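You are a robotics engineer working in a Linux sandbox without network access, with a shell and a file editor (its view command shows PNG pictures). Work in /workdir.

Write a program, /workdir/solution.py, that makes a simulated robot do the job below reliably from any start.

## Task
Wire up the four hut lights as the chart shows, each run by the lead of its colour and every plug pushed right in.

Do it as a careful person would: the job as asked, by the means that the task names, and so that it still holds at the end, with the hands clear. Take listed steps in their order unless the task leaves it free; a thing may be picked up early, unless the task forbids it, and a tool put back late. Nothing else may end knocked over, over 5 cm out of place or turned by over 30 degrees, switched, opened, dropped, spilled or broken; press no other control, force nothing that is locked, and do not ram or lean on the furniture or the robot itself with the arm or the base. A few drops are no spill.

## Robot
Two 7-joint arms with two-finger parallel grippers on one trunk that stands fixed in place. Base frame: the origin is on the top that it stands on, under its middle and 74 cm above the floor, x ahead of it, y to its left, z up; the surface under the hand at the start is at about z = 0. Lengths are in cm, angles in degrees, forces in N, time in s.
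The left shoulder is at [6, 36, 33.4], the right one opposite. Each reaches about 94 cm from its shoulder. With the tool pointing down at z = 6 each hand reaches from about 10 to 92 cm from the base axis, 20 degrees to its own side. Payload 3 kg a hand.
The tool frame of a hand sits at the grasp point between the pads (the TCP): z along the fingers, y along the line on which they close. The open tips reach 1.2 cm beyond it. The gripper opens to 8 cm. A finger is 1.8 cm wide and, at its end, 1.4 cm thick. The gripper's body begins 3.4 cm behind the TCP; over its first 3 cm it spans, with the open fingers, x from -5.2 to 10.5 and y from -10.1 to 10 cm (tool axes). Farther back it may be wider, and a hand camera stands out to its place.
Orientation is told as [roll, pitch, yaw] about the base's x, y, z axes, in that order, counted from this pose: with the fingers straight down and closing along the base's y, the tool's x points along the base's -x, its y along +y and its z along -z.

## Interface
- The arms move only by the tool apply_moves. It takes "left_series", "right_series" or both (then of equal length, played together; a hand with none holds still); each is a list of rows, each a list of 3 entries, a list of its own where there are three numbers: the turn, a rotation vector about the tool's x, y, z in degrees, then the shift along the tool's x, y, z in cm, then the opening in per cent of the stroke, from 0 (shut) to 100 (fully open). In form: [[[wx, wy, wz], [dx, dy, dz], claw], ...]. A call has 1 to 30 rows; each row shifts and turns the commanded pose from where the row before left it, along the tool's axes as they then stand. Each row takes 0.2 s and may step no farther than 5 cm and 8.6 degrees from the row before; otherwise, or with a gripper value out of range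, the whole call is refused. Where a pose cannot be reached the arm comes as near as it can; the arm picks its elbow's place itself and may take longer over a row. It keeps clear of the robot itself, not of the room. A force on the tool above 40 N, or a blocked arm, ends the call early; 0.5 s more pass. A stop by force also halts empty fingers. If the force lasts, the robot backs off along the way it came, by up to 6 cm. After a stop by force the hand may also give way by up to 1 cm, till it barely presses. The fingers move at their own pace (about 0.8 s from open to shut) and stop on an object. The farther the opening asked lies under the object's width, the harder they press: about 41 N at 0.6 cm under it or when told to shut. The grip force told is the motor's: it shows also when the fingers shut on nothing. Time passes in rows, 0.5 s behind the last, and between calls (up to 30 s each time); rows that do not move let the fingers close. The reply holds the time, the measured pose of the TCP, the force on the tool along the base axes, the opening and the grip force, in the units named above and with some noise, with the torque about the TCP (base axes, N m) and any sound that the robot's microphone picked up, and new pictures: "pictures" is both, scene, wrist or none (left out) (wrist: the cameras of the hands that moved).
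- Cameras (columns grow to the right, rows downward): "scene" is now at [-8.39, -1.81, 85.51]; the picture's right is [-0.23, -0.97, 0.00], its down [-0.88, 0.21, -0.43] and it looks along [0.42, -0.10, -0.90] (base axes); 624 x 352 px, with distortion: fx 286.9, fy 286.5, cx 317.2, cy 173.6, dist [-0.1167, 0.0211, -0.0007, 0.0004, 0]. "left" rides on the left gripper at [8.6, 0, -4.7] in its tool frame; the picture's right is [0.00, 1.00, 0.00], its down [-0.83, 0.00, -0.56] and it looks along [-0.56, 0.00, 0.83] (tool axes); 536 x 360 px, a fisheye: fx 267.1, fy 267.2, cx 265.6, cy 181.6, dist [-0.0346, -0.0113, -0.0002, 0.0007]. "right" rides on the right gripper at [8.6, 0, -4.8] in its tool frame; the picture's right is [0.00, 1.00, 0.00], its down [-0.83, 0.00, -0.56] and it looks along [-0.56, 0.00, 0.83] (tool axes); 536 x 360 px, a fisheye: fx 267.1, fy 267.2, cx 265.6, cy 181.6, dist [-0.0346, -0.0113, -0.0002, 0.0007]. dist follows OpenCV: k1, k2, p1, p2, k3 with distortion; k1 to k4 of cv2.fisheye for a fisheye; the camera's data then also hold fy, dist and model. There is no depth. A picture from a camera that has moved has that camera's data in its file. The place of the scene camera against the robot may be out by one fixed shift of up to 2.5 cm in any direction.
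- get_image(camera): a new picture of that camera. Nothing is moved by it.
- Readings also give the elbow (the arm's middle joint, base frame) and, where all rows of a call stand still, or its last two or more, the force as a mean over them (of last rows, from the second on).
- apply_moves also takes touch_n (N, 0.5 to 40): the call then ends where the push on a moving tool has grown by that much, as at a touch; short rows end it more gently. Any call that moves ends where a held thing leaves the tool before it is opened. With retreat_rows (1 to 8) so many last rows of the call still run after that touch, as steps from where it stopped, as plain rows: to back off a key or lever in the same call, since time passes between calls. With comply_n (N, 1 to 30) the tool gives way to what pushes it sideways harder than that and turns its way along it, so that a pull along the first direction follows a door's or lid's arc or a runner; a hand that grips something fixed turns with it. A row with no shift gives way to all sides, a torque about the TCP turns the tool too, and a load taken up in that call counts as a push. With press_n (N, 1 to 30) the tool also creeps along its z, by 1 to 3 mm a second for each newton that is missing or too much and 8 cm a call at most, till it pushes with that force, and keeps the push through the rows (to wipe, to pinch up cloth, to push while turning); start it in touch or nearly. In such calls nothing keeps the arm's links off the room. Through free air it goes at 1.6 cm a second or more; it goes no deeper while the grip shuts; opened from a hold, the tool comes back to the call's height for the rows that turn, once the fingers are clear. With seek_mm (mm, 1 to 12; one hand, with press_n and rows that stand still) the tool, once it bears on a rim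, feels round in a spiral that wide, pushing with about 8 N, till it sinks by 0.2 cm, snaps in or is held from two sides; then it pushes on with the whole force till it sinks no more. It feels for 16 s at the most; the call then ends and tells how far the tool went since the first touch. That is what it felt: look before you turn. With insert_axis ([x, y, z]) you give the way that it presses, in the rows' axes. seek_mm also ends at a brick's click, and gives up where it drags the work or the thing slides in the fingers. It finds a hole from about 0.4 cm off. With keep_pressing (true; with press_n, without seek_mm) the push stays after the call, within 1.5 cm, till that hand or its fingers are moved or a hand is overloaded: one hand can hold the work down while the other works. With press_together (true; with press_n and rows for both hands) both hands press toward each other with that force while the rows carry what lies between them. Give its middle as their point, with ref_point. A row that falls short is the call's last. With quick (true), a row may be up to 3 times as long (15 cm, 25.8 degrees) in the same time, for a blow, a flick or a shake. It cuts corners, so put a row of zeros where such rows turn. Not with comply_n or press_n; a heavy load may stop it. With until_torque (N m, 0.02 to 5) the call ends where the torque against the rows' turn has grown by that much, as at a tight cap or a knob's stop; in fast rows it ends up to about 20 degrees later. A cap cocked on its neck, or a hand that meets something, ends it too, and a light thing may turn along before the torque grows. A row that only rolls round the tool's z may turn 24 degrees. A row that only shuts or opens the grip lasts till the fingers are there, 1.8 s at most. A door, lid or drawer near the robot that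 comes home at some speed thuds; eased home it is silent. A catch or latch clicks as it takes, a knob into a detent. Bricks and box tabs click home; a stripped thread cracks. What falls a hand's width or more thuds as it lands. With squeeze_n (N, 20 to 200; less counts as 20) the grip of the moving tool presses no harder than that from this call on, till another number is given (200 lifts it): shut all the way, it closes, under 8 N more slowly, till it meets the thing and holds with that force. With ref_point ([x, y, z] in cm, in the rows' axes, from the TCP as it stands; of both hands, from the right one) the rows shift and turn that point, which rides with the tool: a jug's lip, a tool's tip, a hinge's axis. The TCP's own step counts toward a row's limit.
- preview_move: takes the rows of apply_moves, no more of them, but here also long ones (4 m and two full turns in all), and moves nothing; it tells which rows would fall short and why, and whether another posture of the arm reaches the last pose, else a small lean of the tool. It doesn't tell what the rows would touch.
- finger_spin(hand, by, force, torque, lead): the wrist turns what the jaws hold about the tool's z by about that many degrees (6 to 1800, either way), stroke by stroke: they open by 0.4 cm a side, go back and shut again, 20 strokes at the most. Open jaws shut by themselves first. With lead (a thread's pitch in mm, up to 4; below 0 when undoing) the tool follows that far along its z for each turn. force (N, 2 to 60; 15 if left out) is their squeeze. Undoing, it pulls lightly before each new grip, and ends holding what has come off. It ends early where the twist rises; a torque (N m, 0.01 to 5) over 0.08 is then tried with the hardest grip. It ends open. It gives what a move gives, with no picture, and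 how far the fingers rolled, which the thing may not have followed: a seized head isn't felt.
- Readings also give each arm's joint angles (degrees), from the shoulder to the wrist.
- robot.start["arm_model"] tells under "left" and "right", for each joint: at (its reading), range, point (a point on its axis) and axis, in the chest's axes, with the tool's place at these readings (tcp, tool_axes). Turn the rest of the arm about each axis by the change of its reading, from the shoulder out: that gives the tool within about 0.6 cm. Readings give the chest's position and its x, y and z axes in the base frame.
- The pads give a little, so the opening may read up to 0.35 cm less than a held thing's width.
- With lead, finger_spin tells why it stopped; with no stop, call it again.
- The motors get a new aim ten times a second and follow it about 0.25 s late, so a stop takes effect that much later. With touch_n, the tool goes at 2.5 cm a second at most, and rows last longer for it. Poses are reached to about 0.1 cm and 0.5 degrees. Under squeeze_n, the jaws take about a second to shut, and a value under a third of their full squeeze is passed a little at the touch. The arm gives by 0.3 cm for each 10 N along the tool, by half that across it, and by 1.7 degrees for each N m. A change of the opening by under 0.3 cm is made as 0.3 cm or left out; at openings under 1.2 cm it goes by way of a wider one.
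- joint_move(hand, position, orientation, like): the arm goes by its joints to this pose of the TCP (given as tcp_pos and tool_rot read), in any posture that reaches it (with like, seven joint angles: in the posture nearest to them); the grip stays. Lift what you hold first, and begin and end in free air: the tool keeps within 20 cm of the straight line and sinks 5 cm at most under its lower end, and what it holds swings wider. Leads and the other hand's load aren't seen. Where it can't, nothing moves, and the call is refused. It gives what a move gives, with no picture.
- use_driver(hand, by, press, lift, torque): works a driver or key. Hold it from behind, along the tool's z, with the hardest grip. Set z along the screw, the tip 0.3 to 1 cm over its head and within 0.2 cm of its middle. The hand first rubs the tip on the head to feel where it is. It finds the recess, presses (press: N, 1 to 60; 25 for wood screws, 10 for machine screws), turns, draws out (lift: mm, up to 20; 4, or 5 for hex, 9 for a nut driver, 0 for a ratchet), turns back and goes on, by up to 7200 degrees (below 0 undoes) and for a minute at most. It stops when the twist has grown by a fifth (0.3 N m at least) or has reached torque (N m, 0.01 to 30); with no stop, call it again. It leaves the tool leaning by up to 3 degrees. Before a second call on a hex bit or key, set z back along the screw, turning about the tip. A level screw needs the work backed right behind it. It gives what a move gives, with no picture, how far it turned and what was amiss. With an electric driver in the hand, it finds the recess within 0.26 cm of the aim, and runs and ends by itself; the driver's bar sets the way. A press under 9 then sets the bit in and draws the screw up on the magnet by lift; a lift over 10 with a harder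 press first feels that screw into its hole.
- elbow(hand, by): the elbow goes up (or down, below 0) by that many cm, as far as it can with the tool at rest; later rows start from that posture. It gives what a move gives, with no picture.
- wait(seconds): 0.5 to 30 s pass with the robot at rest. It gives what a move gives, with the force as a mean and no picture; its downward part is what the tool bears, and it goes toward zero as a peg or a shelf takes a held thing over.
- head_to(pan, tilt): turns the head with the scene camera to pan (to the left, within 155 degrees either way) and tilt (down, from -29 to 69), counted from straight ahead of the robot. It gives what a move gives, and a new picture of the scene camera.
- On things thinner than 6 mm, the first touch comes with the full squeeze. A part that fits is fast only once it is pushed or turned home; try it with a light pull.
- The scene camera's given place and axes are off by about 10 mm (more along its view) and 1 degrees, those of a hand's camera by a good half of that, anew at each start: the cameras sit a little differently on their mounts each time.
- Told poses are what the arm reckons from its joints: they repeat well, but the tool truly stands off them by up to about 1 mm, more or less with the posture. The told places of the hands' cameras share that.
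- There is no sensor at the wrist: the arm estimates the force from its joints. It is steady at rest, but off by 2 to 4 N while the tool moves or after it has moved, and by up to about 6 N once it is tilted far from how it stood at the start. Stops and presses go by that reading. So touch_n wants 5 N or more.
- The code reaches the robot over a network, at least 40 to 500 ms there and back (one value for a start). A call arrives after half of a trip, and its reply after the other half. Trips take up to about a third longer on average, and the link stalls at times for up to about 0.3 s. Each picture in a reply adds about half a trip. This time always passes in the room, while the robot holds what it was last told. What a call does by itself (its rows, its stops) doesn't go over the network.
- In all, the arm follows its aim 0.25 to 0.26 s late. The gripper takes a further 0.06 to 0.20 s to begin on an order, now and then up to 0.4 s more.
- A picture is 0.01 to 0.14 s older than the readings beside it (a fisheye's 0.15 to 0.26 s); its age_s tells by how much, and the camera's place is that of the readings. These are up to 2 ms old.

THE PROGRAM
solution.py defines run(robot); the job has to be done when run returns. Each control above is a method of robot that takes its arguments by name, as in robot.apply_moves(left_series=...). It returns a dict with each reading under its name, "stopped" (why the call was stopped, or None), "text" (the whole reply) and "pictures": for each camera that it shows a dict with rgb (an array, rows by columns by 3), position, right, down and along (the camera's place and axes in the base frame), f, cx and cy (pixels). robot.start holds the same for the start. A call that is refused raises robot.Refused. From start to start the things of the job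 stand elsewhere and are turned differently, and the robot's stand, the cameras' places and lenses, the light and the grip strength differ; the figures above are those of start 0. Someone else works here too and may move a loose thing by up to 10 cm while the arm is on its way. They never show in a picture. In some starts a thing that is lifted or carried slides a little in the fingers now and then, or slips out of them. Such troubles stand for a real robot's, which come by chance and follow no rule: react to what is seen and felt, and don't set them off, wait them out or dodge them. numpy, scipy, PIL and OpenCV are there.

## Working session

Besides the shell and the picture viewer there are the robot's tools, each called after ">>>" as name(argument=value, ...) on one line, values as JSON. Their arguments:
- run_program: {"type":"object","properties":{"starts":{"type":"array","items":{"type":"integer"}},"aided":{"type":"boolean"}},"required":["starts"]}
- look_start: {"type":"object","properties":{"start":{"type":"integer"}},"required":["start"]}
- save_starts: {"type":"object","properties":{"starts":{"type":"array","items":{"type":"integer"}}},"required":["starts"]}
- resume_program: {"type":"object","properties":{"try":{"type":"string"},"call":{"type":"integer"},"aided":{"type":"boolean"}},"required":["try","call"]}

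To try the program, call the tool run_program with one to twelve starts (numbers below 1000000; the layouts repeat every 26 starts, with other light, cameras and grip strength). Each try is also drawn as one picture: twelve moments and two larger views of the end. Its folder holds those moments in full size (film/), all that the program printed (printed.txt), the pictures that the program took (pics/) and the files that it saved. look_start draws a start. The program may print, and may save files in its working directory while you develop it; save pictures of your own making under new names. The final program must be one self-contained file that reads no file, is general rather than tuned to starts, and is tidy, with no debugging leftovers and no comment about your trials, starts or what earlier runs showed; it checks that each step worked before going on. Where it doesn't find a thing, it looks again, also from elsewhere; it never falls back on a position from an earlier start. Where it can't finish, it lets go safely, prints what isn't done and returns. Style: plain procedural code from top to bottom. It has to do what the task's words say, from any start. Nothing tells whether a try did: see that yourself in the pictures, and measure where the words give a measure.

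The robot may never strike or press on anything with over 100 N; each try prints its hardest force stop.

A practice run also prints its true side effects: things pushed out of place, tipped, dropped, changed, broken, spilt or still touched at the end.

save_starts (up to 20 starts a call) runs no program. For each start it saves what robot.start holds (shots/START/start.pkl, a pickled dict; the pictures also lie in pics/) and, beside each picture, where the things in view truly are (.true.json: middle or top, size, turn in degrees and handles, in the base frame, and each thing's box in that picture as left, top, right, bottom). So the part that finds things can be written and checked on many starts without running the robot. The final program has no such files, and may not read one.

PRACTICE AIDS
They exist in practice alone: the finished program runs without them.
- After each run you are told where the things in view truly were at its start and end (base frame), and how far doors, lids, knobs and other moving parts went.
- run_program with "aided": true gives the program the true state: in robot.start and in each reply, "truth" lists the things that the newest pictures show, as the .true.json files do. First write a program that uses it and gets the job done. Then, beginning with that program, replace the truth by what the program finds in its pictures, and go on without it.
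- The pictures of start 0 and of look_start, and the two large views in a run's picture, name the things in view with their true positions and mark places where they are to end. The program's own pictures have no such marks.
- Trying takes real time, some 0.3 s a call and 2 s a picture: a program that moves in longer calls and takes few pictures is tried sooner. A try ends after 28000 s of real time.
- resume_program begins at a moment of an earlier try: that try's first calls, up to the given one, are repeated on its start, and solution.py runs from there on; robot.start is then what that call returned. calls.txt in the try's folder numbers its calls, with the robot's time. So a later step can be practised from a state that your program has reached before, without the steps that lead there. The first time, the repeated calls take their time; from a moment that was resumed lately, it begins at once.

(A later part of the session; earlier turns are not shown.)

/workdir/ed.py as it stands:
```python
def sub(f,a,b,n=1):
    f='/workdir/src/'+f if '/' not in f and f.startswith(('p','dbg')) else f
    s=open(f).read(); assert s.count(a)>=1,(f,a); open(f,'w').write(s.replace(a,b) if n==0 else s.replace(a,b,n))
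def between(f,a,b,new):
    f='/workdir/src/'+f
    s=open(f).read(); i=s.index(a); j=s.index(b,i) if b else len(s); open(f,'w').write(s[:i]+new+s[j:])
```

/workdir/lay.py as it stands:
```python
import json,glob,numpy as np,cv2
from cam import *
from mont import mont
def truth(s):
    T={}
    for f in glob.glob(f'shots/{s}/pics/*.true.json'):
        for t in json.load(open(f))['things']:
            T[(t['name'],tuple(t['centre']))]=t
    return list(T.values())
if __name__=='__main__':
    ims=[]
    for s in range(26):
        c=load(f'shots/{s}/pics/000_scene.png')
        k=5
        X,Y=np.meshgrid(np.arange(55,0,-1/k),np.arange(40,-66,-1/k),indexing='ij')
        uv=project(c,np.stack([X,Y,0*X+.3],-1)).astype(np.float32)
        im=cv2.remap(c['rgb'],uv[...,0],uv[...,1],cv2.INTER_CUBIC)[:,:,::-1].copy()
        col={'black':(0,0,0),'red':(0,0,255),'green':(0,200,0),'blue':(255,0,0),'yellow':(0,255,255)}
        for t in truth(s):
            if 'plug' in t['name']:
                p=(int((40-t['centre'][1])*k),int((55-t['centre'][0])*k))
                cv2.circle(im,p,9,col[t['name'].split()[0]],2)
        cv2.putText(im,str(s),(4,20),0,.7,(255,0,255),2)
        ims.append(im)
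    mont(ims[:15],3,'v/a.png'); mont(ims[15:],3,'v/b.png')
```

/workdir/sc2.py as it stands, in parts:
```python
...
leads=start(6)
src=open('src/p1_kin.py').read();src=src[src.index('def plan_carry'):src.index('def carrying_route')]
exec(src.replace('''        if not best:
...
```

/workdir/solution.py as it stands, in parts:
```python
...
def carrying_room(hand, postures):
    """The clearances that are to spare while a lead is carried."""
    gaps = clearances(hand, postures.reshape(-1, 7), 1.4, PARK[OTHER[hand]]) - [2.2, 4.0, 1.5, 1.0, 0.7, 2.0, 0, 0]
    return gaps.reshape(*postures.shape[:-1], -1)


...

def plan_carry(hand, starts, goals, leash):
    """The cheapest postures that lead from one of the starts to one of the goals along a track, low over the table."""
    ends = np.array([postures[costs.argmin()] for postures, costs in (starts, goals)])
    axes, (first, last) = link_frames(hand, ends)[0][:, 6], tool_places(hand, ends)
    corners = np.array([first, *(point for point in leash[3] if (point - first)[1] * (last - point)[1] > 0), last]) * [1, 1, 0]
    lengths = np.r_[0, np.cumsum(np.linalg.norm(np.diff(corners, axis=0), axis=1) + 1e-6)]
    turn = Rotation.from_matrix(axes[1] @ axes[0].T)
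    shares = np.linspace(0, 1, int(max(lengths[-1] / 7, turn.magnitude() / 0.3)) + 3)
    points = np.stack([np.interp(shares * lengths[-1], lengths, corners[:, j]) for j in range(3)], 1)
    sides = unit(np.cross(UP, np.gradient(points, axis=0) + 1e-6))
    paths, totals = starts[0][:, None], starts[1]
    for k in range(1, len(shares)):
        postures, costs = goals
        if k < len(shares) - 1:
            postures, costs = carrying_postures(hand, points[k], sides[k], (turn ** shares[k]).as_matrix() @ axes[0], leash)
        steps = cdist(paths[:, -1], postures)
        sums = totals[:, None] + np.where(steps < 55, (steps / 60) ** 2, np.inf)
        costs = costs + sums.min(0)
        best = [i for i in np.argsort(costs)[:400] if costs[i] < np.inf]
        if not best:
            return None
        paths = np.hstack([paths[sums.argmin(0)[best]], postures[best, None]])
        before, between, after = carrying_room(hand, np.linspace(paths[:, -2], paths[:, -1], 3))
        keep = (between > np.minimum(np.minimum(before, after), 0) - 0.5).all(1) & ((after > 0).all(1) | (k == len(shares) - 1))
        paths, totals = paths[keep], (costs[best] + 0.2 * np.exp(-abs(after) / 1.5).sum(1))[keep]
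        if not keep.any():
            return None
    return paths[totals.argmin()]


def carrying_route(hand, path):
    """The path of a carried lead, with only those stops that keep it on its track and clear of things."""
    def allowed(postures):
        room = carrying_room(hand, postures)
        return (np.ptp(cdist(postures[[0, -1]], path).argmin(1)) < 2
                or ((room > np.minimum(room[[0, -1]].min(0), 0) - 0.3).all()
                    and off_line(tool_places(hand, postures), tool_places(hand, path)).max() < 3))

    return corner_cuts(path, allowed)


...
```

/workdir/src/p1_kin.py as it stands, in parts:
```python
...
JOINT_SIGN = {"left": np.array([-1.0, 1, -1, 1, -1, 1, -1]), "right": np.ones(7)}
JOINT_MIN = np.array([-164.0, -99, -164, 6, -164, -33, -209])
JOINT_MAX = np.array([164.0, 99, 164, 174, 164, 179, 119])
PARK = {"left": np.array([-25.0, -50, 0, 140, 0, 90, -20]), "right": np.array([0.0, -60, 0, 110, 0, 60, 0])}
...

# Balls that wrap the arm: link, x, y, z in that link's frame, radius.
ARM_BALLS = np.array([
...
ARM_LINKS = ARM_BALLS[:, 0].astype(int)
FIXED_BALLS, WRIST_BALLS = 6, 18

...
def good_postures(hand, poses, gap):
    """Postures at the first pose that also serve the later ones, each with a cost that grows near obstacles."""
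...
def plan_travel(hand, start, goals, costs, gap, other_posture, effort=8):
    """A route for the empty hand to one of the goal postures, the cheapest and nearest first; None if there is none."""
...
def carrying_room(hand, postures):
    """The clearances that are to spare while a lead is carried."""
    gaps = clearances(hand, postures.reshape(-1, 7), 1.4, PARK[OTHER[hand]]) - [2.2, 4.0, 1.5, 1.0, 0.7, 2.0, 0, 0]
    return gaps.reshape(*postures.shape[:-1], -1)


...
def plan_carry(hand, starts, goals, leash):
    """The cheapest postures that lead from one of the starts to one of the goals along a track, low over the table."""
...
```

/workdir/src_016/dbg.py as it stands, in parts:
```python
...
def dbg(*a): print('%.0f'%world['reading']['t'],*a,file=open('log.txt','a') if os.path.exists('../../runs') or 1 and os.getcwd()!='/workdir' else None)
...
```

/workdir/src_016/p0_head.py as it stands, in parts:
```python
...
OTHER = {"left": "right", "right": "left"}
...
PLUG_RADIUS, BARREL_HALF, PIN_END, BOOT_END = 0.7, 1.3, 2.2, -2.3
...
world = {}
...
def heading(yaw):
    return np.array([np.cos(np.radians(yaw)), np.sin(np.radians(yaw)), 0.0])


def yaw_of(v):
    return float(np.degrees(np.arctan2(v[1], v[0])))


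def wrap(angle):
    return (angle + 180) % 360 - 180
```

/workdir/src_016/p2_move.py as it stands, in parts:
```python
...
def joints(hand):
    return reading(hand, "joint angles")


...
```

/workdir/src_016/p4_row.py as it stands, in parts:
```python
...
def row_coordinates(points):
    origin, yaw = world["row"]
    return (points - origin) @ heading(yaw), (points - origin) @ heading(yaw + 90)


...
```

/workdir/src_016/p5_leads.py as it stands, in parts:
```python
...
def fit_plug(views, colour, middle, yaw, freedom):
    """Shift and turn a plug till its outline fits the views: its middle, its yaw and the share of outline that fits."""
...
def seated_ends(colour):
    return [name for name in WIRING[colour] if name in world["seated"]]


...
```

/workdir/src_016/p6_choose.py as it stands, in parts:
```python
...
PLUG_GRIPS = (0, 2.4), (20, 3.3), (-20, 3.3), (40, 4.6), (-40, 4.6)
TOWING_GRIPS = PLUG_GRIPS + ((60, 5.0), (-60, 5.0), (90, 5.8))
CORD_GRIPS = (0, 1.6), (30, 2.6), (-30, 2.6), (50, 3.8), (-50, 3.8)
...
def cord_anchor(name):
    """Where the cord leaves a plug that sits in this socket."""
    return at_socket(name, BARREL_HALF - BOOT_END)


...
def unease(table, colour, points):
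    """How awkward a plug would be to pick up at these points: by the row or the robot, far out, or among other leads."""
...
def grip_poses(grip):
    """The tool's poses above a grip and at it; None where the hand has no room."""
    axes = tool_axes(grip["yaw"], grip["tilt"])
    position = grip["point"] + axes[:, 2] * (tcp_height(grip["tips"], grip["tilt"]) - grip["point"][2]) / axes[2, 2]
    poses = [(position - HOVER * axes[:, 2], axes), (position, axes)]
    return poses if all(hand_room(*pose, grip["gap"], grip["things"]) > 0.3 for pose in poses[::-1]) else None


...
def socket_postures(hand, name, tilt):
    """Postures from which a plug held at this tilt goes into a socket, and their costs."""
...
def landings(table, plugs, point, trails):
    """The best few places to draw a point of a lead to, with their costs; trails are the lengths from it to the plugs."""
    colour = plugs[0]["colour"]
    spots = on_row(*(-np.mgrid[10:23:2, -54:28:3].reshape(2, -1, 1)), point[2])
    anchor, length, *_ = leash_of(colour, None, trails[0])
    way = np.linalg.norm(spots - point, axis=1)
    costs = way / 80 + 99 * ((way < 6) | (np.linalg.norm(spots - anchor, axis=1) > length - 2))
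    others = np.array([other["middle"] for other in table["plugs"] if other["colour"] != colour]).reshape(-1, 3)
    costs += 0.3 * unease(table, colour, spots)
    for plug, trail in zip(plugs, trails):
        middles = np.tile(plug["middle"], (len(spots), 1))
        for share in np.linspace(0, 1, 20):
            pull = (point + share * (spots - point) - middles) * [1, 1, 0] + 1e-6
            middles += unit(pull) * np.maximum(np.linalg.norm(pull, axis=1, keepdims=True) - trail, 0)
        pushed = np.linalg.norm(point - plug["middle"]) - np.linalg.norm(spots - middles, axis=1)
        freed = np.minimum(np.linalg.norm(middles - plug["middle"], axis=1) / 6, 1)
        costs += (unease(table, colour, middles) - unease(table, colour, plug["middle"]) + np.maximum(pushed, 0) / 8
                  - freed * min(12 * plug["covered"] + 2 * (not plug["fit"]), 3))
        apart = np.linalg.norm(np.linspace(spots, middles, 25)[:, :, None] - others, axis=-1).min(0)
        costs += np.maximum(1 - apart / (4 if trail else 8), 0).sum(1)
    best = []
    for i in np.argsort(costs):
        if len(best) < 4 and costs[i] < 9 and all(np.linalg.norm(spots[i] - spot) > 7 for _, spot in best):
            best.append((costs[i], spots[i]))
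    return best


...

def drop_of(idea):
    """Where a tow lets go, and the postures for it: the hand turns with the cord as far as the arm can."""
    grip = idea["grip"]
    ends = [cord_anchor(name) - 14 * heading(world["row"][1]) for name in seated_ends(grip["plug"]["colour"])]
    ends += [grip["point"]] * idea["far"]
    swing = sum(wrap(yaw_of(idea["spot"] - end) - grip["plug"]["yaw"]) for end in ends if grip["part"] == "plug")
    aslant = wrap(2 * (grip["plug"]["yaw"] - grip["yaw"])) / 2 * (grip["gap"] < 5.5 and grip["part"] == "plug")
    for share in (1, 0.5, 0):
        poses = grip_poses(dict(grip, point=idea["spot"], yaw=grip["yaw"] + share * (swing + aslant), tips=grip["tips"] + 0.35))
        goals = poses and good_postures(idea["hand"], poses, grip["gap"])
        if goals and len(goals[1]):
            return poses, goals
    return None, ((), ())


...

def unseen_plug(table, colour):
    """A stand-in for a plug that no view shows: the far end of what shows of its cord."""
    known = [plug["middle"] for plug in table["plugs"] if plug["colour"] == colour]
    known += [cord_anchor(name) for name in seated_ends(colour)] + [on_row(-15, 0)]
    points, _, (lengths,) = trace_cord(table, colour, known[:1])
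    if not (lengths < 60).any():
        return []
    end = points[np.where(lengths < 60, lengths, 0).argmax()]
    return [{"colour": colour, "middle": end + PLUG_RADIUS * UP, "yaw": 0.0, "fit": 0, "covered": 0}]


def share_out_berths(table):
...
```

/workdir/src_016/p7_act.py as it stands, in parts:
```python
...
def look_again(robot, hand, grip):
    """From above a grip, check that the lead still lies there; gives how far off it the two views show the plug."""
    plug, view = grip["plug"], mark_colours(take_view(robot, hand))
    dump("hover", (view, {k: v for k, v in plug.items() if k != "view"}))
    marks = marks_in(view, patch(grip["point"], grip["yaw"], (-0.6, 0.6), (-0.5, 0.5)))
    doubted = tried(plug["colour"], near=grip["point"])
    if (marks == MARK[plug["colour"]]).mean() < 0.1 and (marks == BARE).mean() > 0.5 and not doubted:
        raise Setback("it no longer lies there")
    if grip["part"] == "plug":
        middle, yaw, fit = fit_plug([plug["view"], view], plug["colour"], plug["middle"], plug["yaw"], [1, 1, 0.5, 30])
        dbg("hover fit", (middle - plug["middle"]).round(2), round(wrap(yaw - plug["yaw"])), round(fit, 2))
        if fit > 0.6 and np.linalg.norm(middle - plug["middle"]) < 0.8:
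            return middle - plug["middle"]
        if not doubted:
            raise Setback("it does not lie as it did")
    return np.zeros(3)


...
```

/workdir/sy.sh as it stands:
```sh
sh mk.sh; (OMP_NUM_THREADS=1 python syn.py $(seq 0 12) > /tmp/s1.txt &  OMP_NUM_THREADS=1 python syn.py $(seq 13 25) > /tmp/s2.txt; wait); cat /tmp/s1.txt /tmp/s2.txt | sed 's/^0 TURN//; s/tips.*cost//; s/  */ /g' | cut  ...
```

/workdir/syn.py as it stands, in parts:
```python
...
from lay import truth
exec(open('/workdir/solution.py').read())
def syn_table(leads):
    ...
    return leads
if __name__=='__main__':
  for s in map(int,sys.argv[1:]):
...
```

View /workdir/v/a.png

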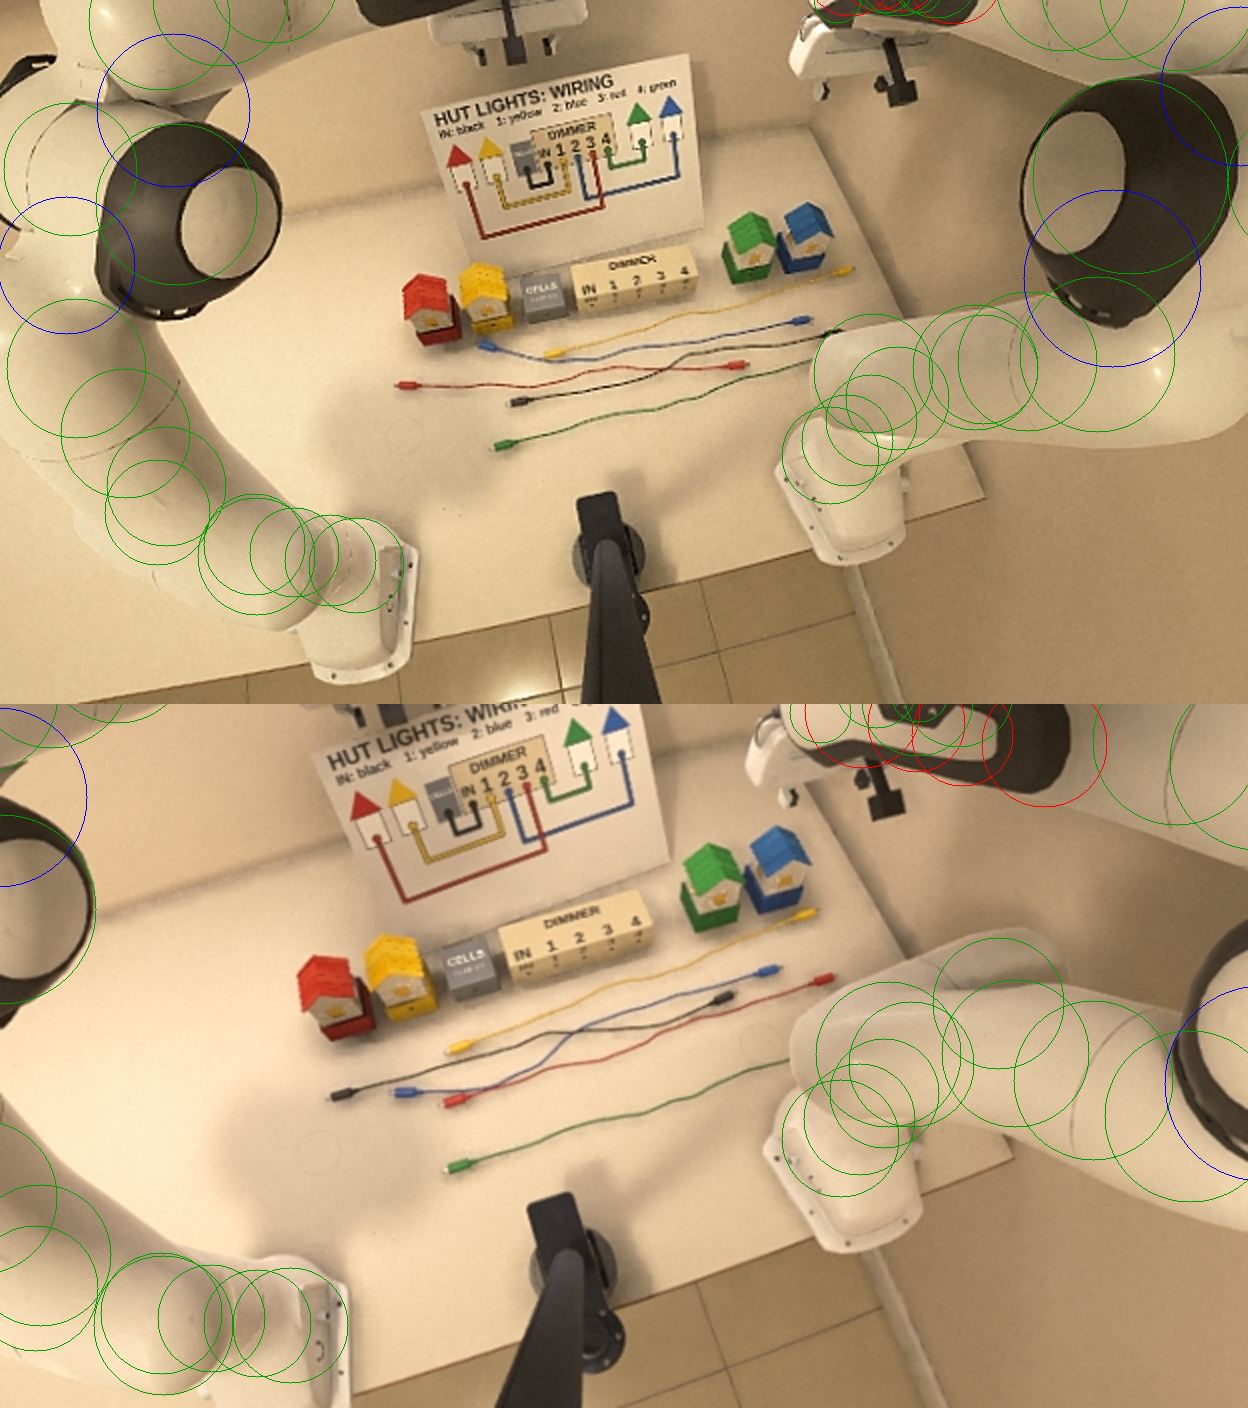

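```bash
cd /workdir && python - <<'E'
from ed import *
sub('p1_kin.py','''JOINT_MIN = np''','''MIRROR = {"left": np.array([1.0, -1, 1]), "right": np.ones(3)}
JOINT_MIN = np''')
E
sh mk.sh; python rf.py | cut -c1-150 | head -8; python rf2.py | tail -12
```

```text
57 37
5 17 [1.  0.  6.  0.  6.5] [  4.    0.    8.  -12.    3.8] 0.63 2.8 [ 0.7  2.6 12.6]
5 18 [1.  0.  6.  0.  6.5] [ 4.  0.  8. -7.  4.] 0.54 2.0 [-0.2  1.9 12.8]
5 16 [1.  0.  6.  0.  6.5] [  4.    0.    6.  -17.    4.5] 0.46 5.2 [ 3.9  5.3 14.2]
5 19 [1.  0.  6.  0.  6.5] [4.  0.  8.  0.  5.2] 0.44 3.2 [ 1.2  3.3 13.9]
3 13 [ 0.   0.   0.  -8.   6.5] [  4.    0.    0.  -31.    6.2] 0.3 22.0 [20.9 23.8 25.9]
5 20 [1.  0.  6.  0.  6.5] [4.  0.  3.  0.  5.2] 0.3 5.7 [ 4.7  6.7 18. ]
9 20 [ 2.   4.   3.  27.   6.3] [4.  0.  3.  0.  5.2] 0.28 24.9 [24.8 25.2 25.5]
0.925 5 [ 0 -4  0] 0 [-4  0 -5] [23.4 24.6 25.3] [22.9 23.9 25.4]
0.887 4 [  4  -8 -22] 2 [  4   8 -20] [37.3 37.7 38.3] [36.7 37.4 38.1]
0.886 4 [  8 -12   8] 2 [ 4  8 15] [32.2 32.7 33.5] [31.3 32.3 33.2]
0.885 4 [  4 -12  -4] 2 [ 4  4 -5] [11.  12.6 14.3] [ 8.3 11.3 13.9]
0.885 4 [  4  -8 -22] 2 [  4   8 -15] [32.6 33.  33.7] [31.9 32.7 33.4]
0.884 5 [ 4 -8 -4] 1 [ -4   0 -15] [24.1 25.4 26.1] [21.7 23.7 26.8]
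0.883 5 [ 4 -8 -4] 1 [ -4   0 -20] [27.5 28.6 29.3] [25.4 27.2 30.1]

fb bad [ 9.6  9.6  9.7  9.8  9.8 10.2 10.2 10.2 10.3 10.4 10.4 10.4 10.5 10.6 10.6 10.7 10.7 10.8 11.  11.  11.1 11.3 11.3 11.4 11.4] good [ 6.2  7.4  7.7  8.1  8.7  8.7  8.8  9.6 10.  10.  10.3 10.3 11.  11.1 11.1 11.2 11.5 11.9 11.9 12.1]
fs bad [1.7 1.8 1.8 1.9 1.9 1.9 1.9 1.9 1.9 2.  2.1 2.1 2.2 2.2 2.3 2.3 2.3 2.4 2.5 2.5 2.6 2.7 2.7 2.8 2.8] good [1.3 2.  2.3 2.3 2.5 2.5 2.9 3.  3.  3.  3.  3.2 3.5 3.8 3.9 3.9 4.  4.1 4.1 4.3]
all bad [1.7 1.8 1.8 1.9 1.9 1.9 1.9 1.9 1.9 2.  2.1 2.1 2.2 2.2 2.3 2.3 2.3 2.4 2.5 2.5 2.6 2.7 2.7 2.8 2.8] good [1.3 2.  2.3 2.3 2.5 2.5 2.9 3.  3.  3.  3.  3.2 3.5 3.8 3.9 3.9 4.  4.1 4.1 4.3]
f19 bad [ 9.8  9.8 10.  10.2 10.2 10.3 10.4 10.4 10.4 10.5 10.5 10.5 10.6 10.6 10.7 10.8 10.9 10.9 11.  11.  11.3 11.4 11.4 11.8 11.9] good [ 6.2  7.7  7.9  8.1  8.7  8.7  8.8  9.6 10.  10.  10.3 10.4 11.  11.1 11.1 11.3 11.5 11.9 12.1 12.2]
```

```bash
cd /workdir && python - <<'E'
from ed import *
sub('p1_kin.py','FIXED_BALLS, WRIST_BALLS = 6, 18','FIXED_BALLS, WRIST_BALLS = 6, 17')
sub('p1_kin.py','# Balls that wrap the arm: link, x, y, z in that link\'s frame, radius.','# Balls that wrap the right arm: link, x, y, z in that link\'s frame, radius. The left arm is its mirror image.')
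sub('p6_choose.py','TOWING_GRIPS = PLUG_GRIPS + ((60, 5.0), (-60, 5.0), (90, 5.8))','TOWING_GRIPS = PLUG_GRIPS + ((90, 5.8),)')
sub('p6_choose.py','''        costs += (unease(table, colour, middles) - unease(table, colour, plug["middle"]) + np.maximum(pushed, 0) / 8
                  - freed * min(12 * plug["covered"] + 2 * (not plug["fit"]), 3))''',
'''        relief = unease(table, colour, plug["middle"]) if len(plugs) == 2 else -1.0
        costs += (unease(table, colour, middles) - relief + np.maximum(pushed, 0) / 8
                  - freed * min(12 * plug["covered"] + 2 * (not plug["fit"]), 3))''')
sub('p6_choose.py','''    end = points[np.where(lengths < 60, lengths, 0).argmax()]
''','''    end = points[np.where(lengths < 60, lengths, 0).argmax()]
    if row_coordinates(end)[1] > 60 and any(plug["colour"] == colour for plug in table["plugs"]):
        return []
''')
sub('p7_act.py','''        middle, yaw, fit = fit_plug([plug["view"], view], plug["colour"], plug["middle"], plug["yaw"], [1, 1, 0.5, 30])
''','''        for lift in (0.5, 0):
            middle, yaw, fit = fit_plug([plug["view"], view], plug["colour"], plug["middle"], plug["yaw"], [1, 1, lift, 30])
            if middle[2] > PLUG_RADIUS - 0.25:
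                break
''')
E
sh mk.sh; time sh sy.sh
```

```text
start 0: | yellow  -180/-12 2.17,2.4 >44.38 | black  0/8 2.74,1.8 >31.33 | red  20/-12 3.11,1.6 >36.47 (nc) [NR blue] | blue CORD 179/8 4.81,2.3 >29.25 | green  0/8 1.96,2.2
start 1: | yellow  -40/8 2.60,1.7 >43.39 | red  0/8 2.72,2.0 >32.45 | black  40/-12 3.08,1.8 >36.35 | blue  -180/8 3.64,1.7 >28.28 | green CORD 30/30 1.40,4.7
start 2: | yellow  -40/8 2.59,1.8 >43.39 (nc) [NR red] | red  -180/-12 2.75,2.1 >39.44 (nc) [NR black] | black  -180/8 2.72,1.7 >31.34 | blue  -180/30 3.11,1.1 >31.30 | green CORD 151/-12 0.87,2.1
start 3: | yellow  160/-12 2.52,1.6 >41.39 | black  -180/-12 2.59,1.5 >35.32 | red  20/8 3.80,2.0 >30.45 (nc) [NR blue] | blue CORD 0/8 9.17,2.0
start 4: | black  0/8 2.75,1.6 >31.33 | red  20/-12 3.08,1.7 >38.47 (nc) [NR yellow] | yellow  -90/8 3.23,1.9 >43.40 | blue  -160/30 3.67,1.4 >29.30 | green CORD 0/-12 1.41,7.9
start 5: | black  -180/-12 2.40,1.3 >36.32 (nc) [NR yellow] | red  0/8 3.51,2.2 >31.45 (nc) [NR yellow] | yellow CORD -179/-12 3.70,2.1 >42.36 | blue  20/-12 3.86,1.4 >29.28 | green CORD 179/8 2.24,5.6
start 6: | black  -180/-12 2.47,1.9 >36.32 (nc) [NR red] | yellow  -90/8 3.06,2.6 >42.40 (nc) [NR red] (nc) [NR red] | red  40/30 3.40,2.9 >31.42 (nc) [NR blue] | blue  -90/8 4.47,1.8 >30.27 | green CORD 3/30 1.90,3.4
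start 7: | black  -90/8 3.05,1.9 >43.34 | yellow  -90/8 3.30,1.8 >36.40 | blue  160/-12 3.48,1.7 >29.25 | red  20/8 3.62,1.5 >30.45 | green  0/8 1.68,2.4
start 8: | yellow  0/8 2.52,1.7 >39.44 (nc) [NR black] (nc) [NR red] (nc) [NR red] | red  0/8 3.49,3.0 >31.50 (nc) [NR black] | blue  40/-12 4.02,2.0 >29.33 (nc) [NR black] | black CORD -129/8 4.40,1.5 >41.30 | green  0/30 0.97,2.0
start 9: | yellow  160/-12 2.71,2.0 >38.38 | black  -180/-12 2.78,1.7 >32.32 | blue  40/-12 4.05,1.4 >26.28 | red CORD 0/8 4.91,5.5 >27.43 | green CORD 30/30 2.09,25.1
start 10: (nc) [NR yellow] | black  0/8 2.65,2.0 >36.33 (nc) [NR yellow] | yellow  140/-12 2.78,2.2 >42.38 (nc) [NR red] (nc) [NR red] | red  0/8 3.43,3.2 >30.45 (nc) [NR blue] | blue  20/-12 3.88,2.4 >29.28 | green CORD 0/30 2.21,7.5
start 11: | black  -180/-12 2.40,1.7 >35.32 (nc) [NR yellow] | red  0/30 3.41,2.6 >28.42 (nc) [NR yellow] (nc) [NR blue] | blue  -90/30 9.07,2.5
start 12: (nc) [NR black] | black  -180/8 2.44,2.2 >38.34 | yellow  140/-12 2.60,1.9 >42.38 | red  40/-12 3.54,1.9 >31.47 | blue  -140/30 4.06,1.0 >30.30 | green  40/30 1.69,4.9
start 13: | red  160/-12 2.80,2.2 >36.44 (nc) [NR black] | black  -180/8 2.62,2.2 >32.34 | yellow  -90/30 3.63,1.6 >42.40 (nc) [NR blue] | blue CORD 180/8 4.98,2.4 >29.23 | green  20/30 1.69,2.4
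start 14: | yellow  160/-12 2.33,1.8 >42.33 | red  -180/30 2.63,1.5 >36.44 (nc) [NR black] | black  -180/-12 3.02,2.3 >31.27 (nc) [NR blue] (nc) [NR blue] | blue  -180/8 3.81,2.3 >31.23 | green CORD 129/8 1.51,9.0
start 15: | red  -160/30 2.84,1.7 >37.49 | yellow  140/-12 2.54,1.7 >42.38 | blue  -180/8 3.26,1.0 >31.28 | black CORD 0/30 4.45,1.5 >31.35 | green CORD 130/8 1.40,12.7
start 16: | black  0/30 2.68,1.4 >36.30 (nc) [NR yellow] | red  0/30 3.33,2.6 >29.42 (nc) [NR yellow] (nc) [NR blue] | blue  140/-12 3.60,2.1 >27.25 (nc) [NR yellow] (nc) [NR yellow] (nc) [NR yellow] | yellow  -90/30 8.69,4.4
start 17: (nc) [NR yellow] | yellow  140/-12 2.82,1.9 >43.38 (nc) [NR black] | black  -180/-12 2.79,2.5 >32.32 | red  0/-12 3.16,1.8 >39.47 | blue  -140/30 3.78,0.9 >28.30 | green CORD -129/-12 0.99,1.9
start 18: | yellow  140/-12 2.97,2.1 >37.38 | black  -90/8 3.11,2.2 >42.34 | red  -180/8 3.50,1.5 >34.46 | blue  140/-12 3.88,2.2 >28.25 | green CORD -176/8 2.14,4.3
start 19: | yellow  -180/-12 2.16,1.9 >43.43 | black  0/8 2.57,1.7 >35.38 | red  0/8 3.51,1.8 >31.50 | blue  40/-12 4.01,1.5 >28.33 | green CORD -31/8 0.79,4.9
start 20: | yellow  -90/8 3.38,1.8 >38.40 | black  0/8 2.69,1.6 >31.33 (nc) [NR red] | red CORD 179/-12 3.76,4.0 >40.41 (nc) [NR blue] | blue CORD -180/8 4.82,1.8 >29.25 | green CORD 2/30 1.82,4.9
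start 21: (nc) [NR black] | black  -180/8 2.43,3.1 >36.30 | red  0/8 2.67,2.0 >30.40 | yellow CORD -178/-12 3.34,2.2 >43.37 | blue  -180/30 3.36,1.4 >29.25 | green  0/8 1.93,1.3
start 22: | yellow  -160/8 2.77,2.0 >39.40 (nc) [NR black] | red  -180/-12 3.24,2.3 >32.44 (nc) [NR black] | blue  -140/30 3.93,2.2 >29.30 (nc) [NR black] | black  -90/30 8.62,2.8
start 23: | yellow  -180/-12 2.08,1.9 >42.38 | black  -180/-12 2.67,1.7 >35.32 (nc) [NR red] | red  0/8 3.47,2.6 >31.45 | blue  -180/30 3.59,1.3 >28.30 | green CORD -180/8 1.63,9.2
start 24: | yellow  -40/8 3.02,2.1 >36.39 (nc) [NR black] | red  -140/30 3.34,2.2 >30.49 (nc) [NR black] | blue  20/-12 3.84,2.1 >29.28 (nc) [NR black] | black CORD 0/8 9.51,2.5
start 25: (nc) [NR yellow] | yellow  -40/30 2.92,2.4 >37.41 (nc) [NR black] (nc) [NR black] | black  0/-12 3.17,3.4 >27.40 | red  20/8 3.55,2.0 >35.50 (nc) [NR blue] (nc) [NR blue] (nc) [NR blue] (nc) [NR blue] (nc) [NR blue] (nc) [NR blue] (nc) [NR blue] (nc) [NR blue] (nc) [NR blue] (nc) [NR blue] (nc) [NR blue] (nc) [NR blue] NONE
real	3m50.104s
user	7m0.115s
sys	0m33.146s
```

```bash
cd /workdir && cat > nc.py <<'E'
import syn,sys,re
from syn import *
src=open('solution.py').read()
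f=src[src.index('def plan_carry'):src.index('def carrying_route')]
f=f.replace("        if not best:\n","        if not best:\n            print('   nobest',k,len(shares),points[k].round(),len(paths),len(postures),(carrying_room(hand,postures)>0).all(1).sum(),paths[totals.argmin(),-1].round())\n")
f=f.replace("        if not keep.any():\n","        if not keep.any():\n            print('   nokeep',k,len(shares),points[k].round(),len(best),len(postures),(carrying_room(hand,postures)>0).all(1).sum(),(after<0).mean(0).round(1),after[after.min(1).argmax()].round(1),last_.round())\n")
f=f.replace("        paths = np.hstack","        last_=paths[totals.argmin(),-1]\n        paths = np.hstack")
exec(f,syn.__dict__)
syn.__name__='__main__'
exec(open('syn.py').read().split("if __name__=='__main__':")[1].replace('\n  ','\n'),syn.__dict__)
E
OMP_NUM_THREADS=1 python nc.py 24 22 16 11 3 | sed 's/  */ /g' | cut -c1-200
```

```text
start 24
0 TURN 0 yellow [34.7 7.3] 81 left tow plug [34.7 7.3] to [40.5 91.4] turn -40 tilt 8 tips 0.33 cost 3.02 cpu 2.1
 rest [36. 39.] path 34,6,6 32,18,14 33,30,15 37,42,11 38,54,14 39,72,10 40,90,6 6
 nokeep 5 13 [44. 43. 0.] 22 5128 4107 [0. 0. 0.4 0. 0. 0. 1. 0. ] [ 6.3 8.1 6.6 18.5 5.2 42.3 -0.6 543.9] [ 107. 18. -105. 153. -162. -3. -201.]
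0 no carry
0 no route for black left None [36.5 16.7 0.7] 360 30
0 TURN 1 red [34.7 24.9] 74 left tow plug [34.7 24.9] to [33.5 97.4] turn -140 tilt 30 tips 0.33 cost 3.34 cpu 2.5
 rest [30. 49.] path 33,27,6 32,38,10 31,47,8 32,59,8 33,78,11 32,94,10 32,100,6 5
 nokeep 5 13 [44. 43. 0.] 22 5128 4107 [0. 0. 0.4 0. 0. 0. 1. 0. ] [ 6.3 8.1 6.6 18.5 5.2 42.3 -0.6 543.9] [ 107. 18. -105. 153. -162. -3. -201.]
0 no carry
0 no route for black left None [36.5 16.7 0.7] 360 30
0 TURN 2 blue [29.9 22.9] 94 left tow plug [29.9 22.9] to [22.5 78.4] turn 20 tilt -12 tips 0.33 cost 3.84 cpu 2.6
 rest [29. 28.] path 29,24,6 29,31,10 28,42,8 30,51,9 27,64,7 23,72,9 22,79,6 7
 nokeep 5 13 [44. 43. 0.] 22 5128 4107 [0. 0. 0.4 0. 0. 0. 1. 0. ] [ 6.3 8.1 6.6 18.5 5.2 42.3 -0.6 543.9] [ 107. 18. -105. 153. -162. -3. -201.]
0 no carry
0 no route for black left None [36.5 16.7 0.7] 360 30
0 TURN 3 black [ 36.5 -36.6] -90 left tow cord [ 36.5 -26.9] to [ 21.5 -16.6] turn 0 tilt 8 tips -0.05 cost 9.51 cpu 2.9
start 22
0 TURN 0 yellow [34.2 -3.7] 97 left tow plug [34.2 -3.7] to [40.5 91.4] turn -160 tilt 8 tips 0.33 cost 2.77 cpu 1.6
 rest [39. 40.] path 33,-2,6 29,3,15 32,22,15 35,35,10 37,47,15 38,60,10 40,92,6 6
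 nokeep 5 13 [44. 42. 0.] 42 5025 3708 [0. 0. 0. 0. 0. 0. 1. 0.] [ 2.7 -0. 2.3 18.5 8.6 43.2 -0.5 540.8] [ 75. 24. -71. 145. -157. -14. -201.]
0 no carry
0 no route for black left None [36.7 13.7 0.7] 360 30
0 TURN 1 red [28.7 18.2] 90 left tow plug [28.7 18.2] to [33.5 97.4] turn -180 tilt -12 tips 0.33 cost 3.24 cpu 2.7
 rest [32. 44.] path 28,16,6 32,22,14 29,35,14 30,47,10 31,59,15 32,77,11 33,96,6 6
 nokeep 5 13 [44. 42. 0.] 42 5025 3708 [0. 0. 0. 0. 0. 0. 1. 0.] [ 2.7 -0. 2.3 18.5 8.6 43.2 -0.5 540.8] [ 75. 24. -71. 145. -157. -14. -201.]
0 no carry
0 no route for black left None [36.7 13.7 0.7] 360 30
0 TURN 2 blue [32.7 20. ] 89 left tow plug [32.7 20. ] to [22.5 78.4] turn -140 tilt 30 tips 0.33 cost 3.93 cpu 2.4
 rest [29. 30.] path 30,22,6 28,26,6 33,34,5 27,51,7 27,63,10 23,71,10 21,81,6 4
 nokeep 5 13 [44. 42. 0.] 42 5025 3708 [0. 0. 0. 0. 0. 0. 1. 0.] [ 2.7 -0. 2.3 18.5 8.6 43.2 -0.5 540.8] [ 75. 24. -71. 145. -157. -14. -201.]
0 no carry
0 no route for black left None [36.7 13.7 0.7] 360 30
0 TURN 3 black [36.7 13.7] 90 left tow plug [36.7 13.7] to [27.5 13.4] turn -90 tilt 30 tips 0.33 cost 8.62 cpu 2.6
start 16
0 TURN 0 black [27.3 7.4] 93 left tow plug [27.3 7.4] to [40.5 85.4] turn 0 tilt 30 tips 0.33 cost 2.68 cpu 1.3
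 rest [36. 30.] path 27,4,6 29,15,14 32,28,14 40,40,11 39,56,8 39,69,11 39,82,6 5
 nokeep 6 15 [44. 43. 0.] 31 5106 4067 [0. 0. 0.3 0. 0. 0. 1. 0. ] [ 6.3 8.1 6.6 18.5 5.2 42.2 -0.6 543.8] [ 106. 18. -105. 153. -161. -3. -201.]
0 no carry
0 no route for yellow left None [36.4 10.7 0.7] 360 30
0 TURN 1 red [27.4 24.7] 80 left tow plug [27.4 24.7] to [33.5 97.4] turn 0 tilt 30 tips 0.33 cost 3.33 cpu 2.8
 rest [29. 42.] path 26,21,6 24,28,11 29,33,15 30,51,11 31,69,11 32,88,11 33,94,6 6
 nokeep 6 15 [44. 43. 0.] 31 5106 4067 [0. 0. 0.3 0. 0. 0. 1. 0. ] [ 6.3 8.1 6.6 18.5 5.2 42.2 -0.6 543.8] [ 106. 18. -105. 153. -161. -3. -201.]
0 no carry
0 no route for yellow left None [36.4 10.7 0.7] 360 30
 nokeep 5 12 [29. 39. 0.] 50 2120 584 [0. 0.4 0.2 0. 0.8 0. 0.6 0. ] [ 3.6 3.1 0.9 18.5 0.5 43.2 -0.6 522. ] [ -63. 70. 91. 155. -65. 124. -201.]
0 no carry
0 no route for blue left None [31. 10.6 0.7] 63 30
0 TURN 2 blue [31. 10.6] 83 left tow plug [31. 10.6] to [22.5 78.4] turn 140 tilt -12 tips 0.33 cost 3.60 cpu 2.5
 rest [27. 25.] path 30,9,6 30,16,11 30,23,15 31,34,13 28,50,10 27,63,13 22,77,6 7
 nokeep 6 15 [44. 43. 0.] 31 5106 4067 [0. 0. 0.3 0. 0. 0. 1. 0. ] [ 6.3 8.1 6.6 18.5 5.2 42.2 -0.6 543.8] [ 106. 18. -105. 153. -161. -3. -201.]
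0 no carry
0 no route for yellow left None [36.4 10.7 0.7] 360 30
 nobest 14 15 [46. 76. 0.] 73 57 57 [ -55. 32. 6. 108. -155. -28. -113.]
0 no carry
0 no route for yellow left None [36.49 -5.3 0. ] 140 -12
 nobest 14 15 [46. 76. 0.] 73 57 57 [ -55. 32. 6. 108. -155. -28. -113.]
0 no carry
0 no route for yellow left None [36.5 -5.3 0. ] 140 -12
0 TURN 3 yellow [36.4 10.7] 90 left tow plug [36.4 10.7] to [27.5 16.4] turn -90 tilt 30 tips 0.33 cost 8.69 cpu 5.0
start 11
0 TURN 0 black [28.1 7.1] 89 left tow plug [28.1 7.1] to [40.5 85.4] turn -180 tilt -12 tips 0.33 cost 2.40 cpu 1.4
 rest [35. 32.] path 28,5,6 28,11,14 32,24,15 35,37,12 39,52,7 39,65,10 40,84,6 5
 nokeep 5 14 [44. 44. 0.] 29 5108 4079 [0. 0. 0.3 0. 0. 0. 1. 0. ] [ 6.4 8.1 6.6 18.5 5.2 42.2 -0.6 543.9] [ 106. 18. -105. 153. -161. -3. -201.]
0 no carry
0 no route for yellow left None [37. 17.2 0.7] 360 30
0 TURN 1 red [28.4 24.9] 77 left tow plug [28.4 24.9] to [33.5 97.4] turn 0 tilt 30 tips 0.33 cost 3.41 cpu 3.0
 rest [28. 42.] path 27,21,6 25,29,11 31,37,13 31,56,11 32,67,13 33,78,12 33,94,6 7
 nokeep 5 14 [44. 44. 0.] 29 5108 4079 [0. 0. 0.3 0. 0. 0. 1. 0. ] [ 6.4 8.1 6.6 18.5 5.2 42.2 -0.6 543.9] [ 106. 18. -105. 153. -161. -3. -201.]
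0 no carry
0 no route for yellow left None [37. 17.2 0.7] 360 30
 nokeep 6 13 [28. 44. 0.] 34 1604 530 [0. 0. 0. 0. 0.5 0. 1. 0. ] [ 9.7 5.2 8.6 18.5 1.3 42. -0.6 545.3] [ 86. 27. -82. 156. -155. -25. -201.]
0 no carry
0 no route for blue left None [35.7 8.2 0.7] 357 30
0 TURN 2 blue [35.7 8.2] 87 left tow plug [35.7 8.2] to [29.5 16.4] turn -90 tilt 30 tips 0.33 cost 9.07 cpu 3.0
start 3
0 TURN 0 yellow [32.2 7.6] 83 left tow plug [32.2 7.6] to [47.5 91.4] turn 160 tilt -12 tips 0.33 cost 2.52 cpu 1.7
 rest [41. 39.] path 31,6,6 31,11,14 33,21,14 41,34,13 47,61,11 46,83,10 47,90,6 5
0 TURN 1 black [26.2 12.5] 92 left tow plug [26.2 12.5] to [40.5 85.4] turn -180 tilt -12 tips 0.33 cost 2.59 cpu 1.1
 rest [35. 32.] path 26,11,6 27,17,14 31,29,14 36,40,10 38,52,7 39,71,11 40,84,6 6
0 TURN 2 red [25.3 28.9] 90 left tow plug [25.3 28.9] to [33.5 97.4] turn 20 tilt 8 tips 0.33 cost 3.80 cpu 1.7
 rest [30. 45.] path 25,28,6 29,39,6 29,45,15 30,58,15 31,71,11 32,90,10 33,96,6 6
 nobest 6 12 [27. 48. 0.] 6 1869 751 [ 47. 22. -55. 153. -162. -17. -201.]
0 no carry
0 no route for blue left None [37.2 11.8 0.7] 360 30
0 TURN 3 blue [ 37.3 -41.4] -90 left tow cord [ 37.2 -26.9] to [ 17.5 -16.6] turn 0 tilt 8 tips -0.05 cost 9.17 cpu 1.9
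```

```bash
cd /workdir && python - <<'E'
from ed import *
between('p6_choose.py','def drop_of(idea):','def unseen_plug','''def endings(idea):
    """The ways in which a step may end: the poses where a tow lets go, and the arm's postures there or at the socket.

    A towing hand best turns with the cord, but any other turn will do."""
    grip = idea["grip"]
    if idea["socket"]:
        yield None, socket_postures(idea["hand"], idea["socket"], grip["tilt"])
        return
    ends = [cord_anchor(name) - 14 * heading(world["row"][1]) for name in seated_ends(grip["plug"]["colour"])]
    ends += [grip["point"]] * idea["far"]
    swing = sum(wrap(yaw_of(idea["spot"] - end) - grip["plug"]["yaw"]) for end in ends if grip["part"] == "plug")
    swing += wrap(2 * (grip["plug"]["yaw"] - grip["yaw"])) / 2 * (grip["gap"] < 5.5 and grip["part"] == "plug")
    turns = [swing, swing / 2, 0, 50, -50]
    for turn in (turn for k, turn in enumerate(turns) if all(abs(turn - other) > 20 for other in turns[:k])):
        poses = grip_poses(dict(grip, point=idea["spot"], yaw=grip["yaw"] + turn, tips=grip["tips"] + 0.35))
        if poses:
            yield poses, good_postures(idea["hand"], poses, grip["gap"])


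def with_postures(idea):
    """The idea with the postures to start from and what they cost; None if the arm can't take those at both ends."""
    grip, hand = idea["grip"], idea["hand"]
    if "poses" not in grip:
        grip["poses"] = grip_poses(grip)
    if not grip["poses"] or (idea["socket"] and not len(socket_postures(hand, idea["socket"], grip["tilt"])[1])):
        return None
    if hand not in grip:
        grip[hand] = good_postures(hand, grip["poses"], grip["gap"])
    for _, goals in endings(idea) if len(grip[hand][1]) else ():
        if len(goals[1]):
            costs = grip[hand][1] + (cdist(grip[hand][0], goals[0]) / 400 + goals[1]).min(1)
            return dict(idea, starts=(grip[hand][0], costs), cost=idea["cost"] + costs.min() + 0.25 * (hand != world["hands"][0]))
    return None


def with_route(way):
    """The way with one posture to start from, if the arm can get there and carry the lead on from there; else None."""
    hand, grip, (postures, costs) = way["hand"], way["grip"], way["starts"]
    usable = costs < costs.min() + 1.3
    for drop, goals in endings(way):
        for _ in range(2):
            if not usable.any() or not len(goals[1]):
                break
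            path = plan_carry(hand, (postures[usable], costs[usable]), goals, way["leash"])
            if path is None:
                dbg("no carry")
                break
            if plan_travel(hand, joints(hand), path[:1], np.zeros(1), grip["gap"], PARK[OTHER[hand]], 4):
                return dict(way, start=path[0], drop=drop, goals=goals)
            usable &= abs(postures - path[0]).max(1) > 40
    return None


''')
sub('p1_kin.py','- [2.2, 4.0, 1.5, 1.0, 0.7, 2.0, 0, 0]','- [2.2, 4.0, 1.5, 1.0, 0.3, 2.0, 0, 0]')
E
time sh sy.sh
```

```text
start 0: | yellow  -180/-12 2.17,1.7 >44.38 | red  -180/30 2.45,1.3 >35.48 | black  0/8 2.74,1.4 >31.33 (nc) (nc) | blue  -90/30 4.31,2.0 >28.30 | green  0/8 1.90,3.9
start 1: | yellow  -40/8 2.60,1.8 >43.39 | red  0/8 2.72,2.0 >31.45 | black  40/-12 3.08,1.6 >36.35 | blue  -180/8 3.64,1.6 >28.28 | green CORD 30/30 0.94,1.9
start 2: | yellow  -40/8 2.59,2.0 >43.39 (nc) (nc) (nc) [NR red] | red  -180/-12 2.75,3.4 >39.44 (nc) (nc) (nc) [NR black] | black  -180/8 2.72,2.8 >31.34 | blue  -180/30 3.11,1.0 >31.30 | green CORD 151/-12 0.87,2.5
start 3: | yellow  160/-12 2.52,1.6 >41.39 | black  -180/-12 2.59,1.2 >35.32 | red  20/8 3.80,1.5 >30.45 (nc) (nc) (nc) [NR blue] | blue  -90/30 8.56,3.1
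start 4: | black  0/8 2.75,1.5 >31.33 | red  20/-12 3.08,1.6 >38.47 (nc) | yellow  -90/30 3.13,1.4 >42.37 | blue  -160/30 3.67,1.6 >29.30 | green CORD 31/30 1.40,8.3
start 5: | black  -180/-12 2.40,1.5 >36.32 (nc) (nc) (nc) [NR yellow] | red  0/8 3.51,3.0 >31.45 (nc) (nc) (nc) [NR yellow] | yellow CORD -179/-12 3.70,3.2 >42.36 | blue  20/-12 3.86,1.1 >29.28 | green CORD 179/8 2.24,5.0
start 6: | black  -180/-12 2.47,1.8 >36.32 (nc) (nc) (nc) [NR red] | yellow  -90/8 3.06,3.9 >42.40 (nc) (nc) (nc) [NR red] | red  20/30 3.17,3.4 >30.42 (nc) (nc) (nc) (nc) [NR blue] | blue  -90/8 4.47,2.1 >30.27 | green CORD 3/30 1.90,3.7
start 7: | black  -90/8 3.05,1.8 >43.34 | yellow  -90/8 3.30,2.2 >36.40 | blue  160/-12 3.48,1.7 >29.25 | red  20/8 3.62,1.4 >30.45 | green  0/30 1.57,1.1
start 8: | yellow  0/8 2.52,1.3 >39.44 (nc) (nc) (nc) [NR black] (nc) (nc) (nc) [NR red] (nc) (nc) (nc) [NR red] | red  0/8 3.49,5.8 >31.50 (nc) (nc) (nc) [NR black] | blue  40/-12 4.02,3.1 >29.33 (nc) (nc) (nc) [NR black] | black CORD -129/8 4.40,2.5 >41.30 | green CORD 3/8 0.75,1.2
start 9: | yellow  160/-12 2.71,1.8 >38.38 | black  -180/-12 2.78,2.1 >32.32 | blue  40/-12 4.05,1.5 >26.28 | red CORD 0/8 4.91,5.8 >26.43 | green CORD 30/30 1.51,7.0
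start 10: (nc) (nc) (nc) [NR yellow] | black  0/8 2.65,1.8 >36.33 (nc) (nc) (nc) [NR yellow] | yellow  140/-12 2.78,2.1 >42.38 (nc) (nc) (nc) [NR red] (nc) (nc) (nc) [NR red] | red  0/8 3.43,5.2 >30.45 (nc) (nc) (nc) [NR blue] | blue  20/-12 3.88,2.1 >29.28 | green CORD 30/30 1.82,4.0
start 11: | black  -180/-12 2.40,1.5 >35.32 (nc) | yellow  -90/30 3.01,1.9 >42.37 | red  0/30 3.41,2.3 >28.42 (nc) (nc) (nc) [NR blue] | blue CORD 177/8 4.59,3.6 >29.29 | green CORD 130/8 0.91,5.8
start 12: (nc) (nc) (nc) [NR black] | black  -180/8 2.44,3.9 >38.34 | yellow  140/-12 2.60,1.8 >42.38 | red  40/-12 3.54,1.9 >31.47 | blue  -140/30 4.06,1.1 >30.30 | green  40/30 1.69,4.3
start 13: | red  160/-12 2.80,1.7 >36.44 (nc) (nc) (nc) [NR black] | black  -180/8 2.62,3.1 >32.34 | yellow  -90/30 3.63,1.7 >42.40 (nc) (nc) (nc) [NR blue] | blue CORD 180/8 4.98,3.1 >29.23 | green  20/30 1.69,2.6
start 14: | yellow  160/-12 2.33,2.1 >42.33 | red  -180/30 2.63,1.1 >36.44 (nc) (nc) (nc) [NR black] | black  -180/-12 3.02,4.8 >31.27 (nc) (nc) (nc) [NR blue] (nc) | blue  0/30 3.68,2.8 >31.20 | green CORD 149/30 1.42,7.7
start 15: | red  -160/30 2.68,1.7 >36.46 | yellow  140/-12 2.54,1.9 >42.38 | blue  -180/8 3.26,0.9 >31.28 | black CORD 0/30 4.45,1.3 >31.35 | green CORD 30/30 0.93,3.9
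start 16: | black  0/30 2.68,1.5 >36.30 (nc) | yellow  -90/30 3.20,2.2 >42.37 | red  0/30 3.33,2.3 >29.42 (nc) (nc) [NR blue] | blue  140/-12 3.60,2.3 >27.25 | green  20/8 1.54,1.2
start 17: (nc) (nc) (nc) [NR yellow] | yellow  140/-12 2.82,4.2 >43.38 (nc) (nc) (nc) [NR black] | black  -180/-12 2.79,5.6 >32.32 | red  0/-12 3.16,1.7 >39.47 | blue  -140/30 3.78,1.0 >28.30 | green CORD 50/30 0.56,1.2
start 18: | yellow  140/-12 2.97,1.8 >37.38 | black  -90/8 3.11,2.0 >42.34 | red  -180/8 3.50,1.4 >34.46 | blue  140/-12 3.88,2.2 >28.25 | green CORD -176/8 2.14,4.0
start 19: | yellow  -180/-12 2.16,1.8 >43.43 | black  0/8 2.57,1.6 >35.38 | red  0/8 3.51,1.5 >31.50 | blue  40/-12 4.01,1.4 >28.33 | green CORD -31/8 0.79,5.3
start 20: | yellow  -90/8 3.38,1.6 >38.40 | black  0/8 2.69,1.4 >31.33 (nc) (nc) [NR red] | red CORD 179/-12 3.76,3.9 >40.41 (nc) (nc) | blue  -90/30 4.34,2.3 >28.30 | green CORD 32/30 1.74,7.1
start 21: (nc) (nc) (nc) [NR black] | black  -180/8 2.43,4.9 >36.30 | red  0/8 2.67,1.7 >30.40 | yellow CORD -178/-12 3.34,2.2 >43.37 | blue  -180/30 3.36,1.4 >29.25 | green  0/8 1.93,1.3
start 22: | yellow  -160/8 2.77,2.1 >39.40 (nc) | black  -90/30 3.08,2.0 >42.31 | red  -180/-12 3.24,1.4 >32.44 | blue  -140/30 3.93,0.8 >29.30 | green CORD 0/30 2.17,6.2
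start 23: | yellow  -180/-12 2.08,1.9 >42.38 | black  -180/-12 2.67,1.5 >35.32 (nc) (nc) (nc) [NR red] | red  0/8 3.47,3.2 >31.45 | blue  -180/30 3.59,1.2 >28.30 | green CORD 30/30 1.28,3.3
start 24: | yellow  -40/8 3.02,1.5 >36.39 (nc) | black  -90/30 3.03,1.2 >42.31 | red  -140/30 3.19,1.2 >29.46 | blue  20/-12 3.84,1.1 >29.28 | green  0/8 1.87,0.9
start 25: (nc) (nc) (nc) [NR yellow] | yellow  -40/30 2.92,3.2 >37.41 (nc) (nc) (nc) [NR black] (nc) (nc) (nc) [NR black] | black  0/-12 3.17,4.9 >27.40 | red  20/8 3.55,1.7 >35.50 (nc) (nc) (nc) [NR blue] (nc) (nc) (nc) [NR blue] (nc) | blue CORD -180/-12 5.54,5.2 >25.21 (nc) | blue  160/30 3.84,1.3 >25.31 | green  0/30 1.42,2.6
real	3m45.823s
user	6m47.954s
sys	0m36.900s
```

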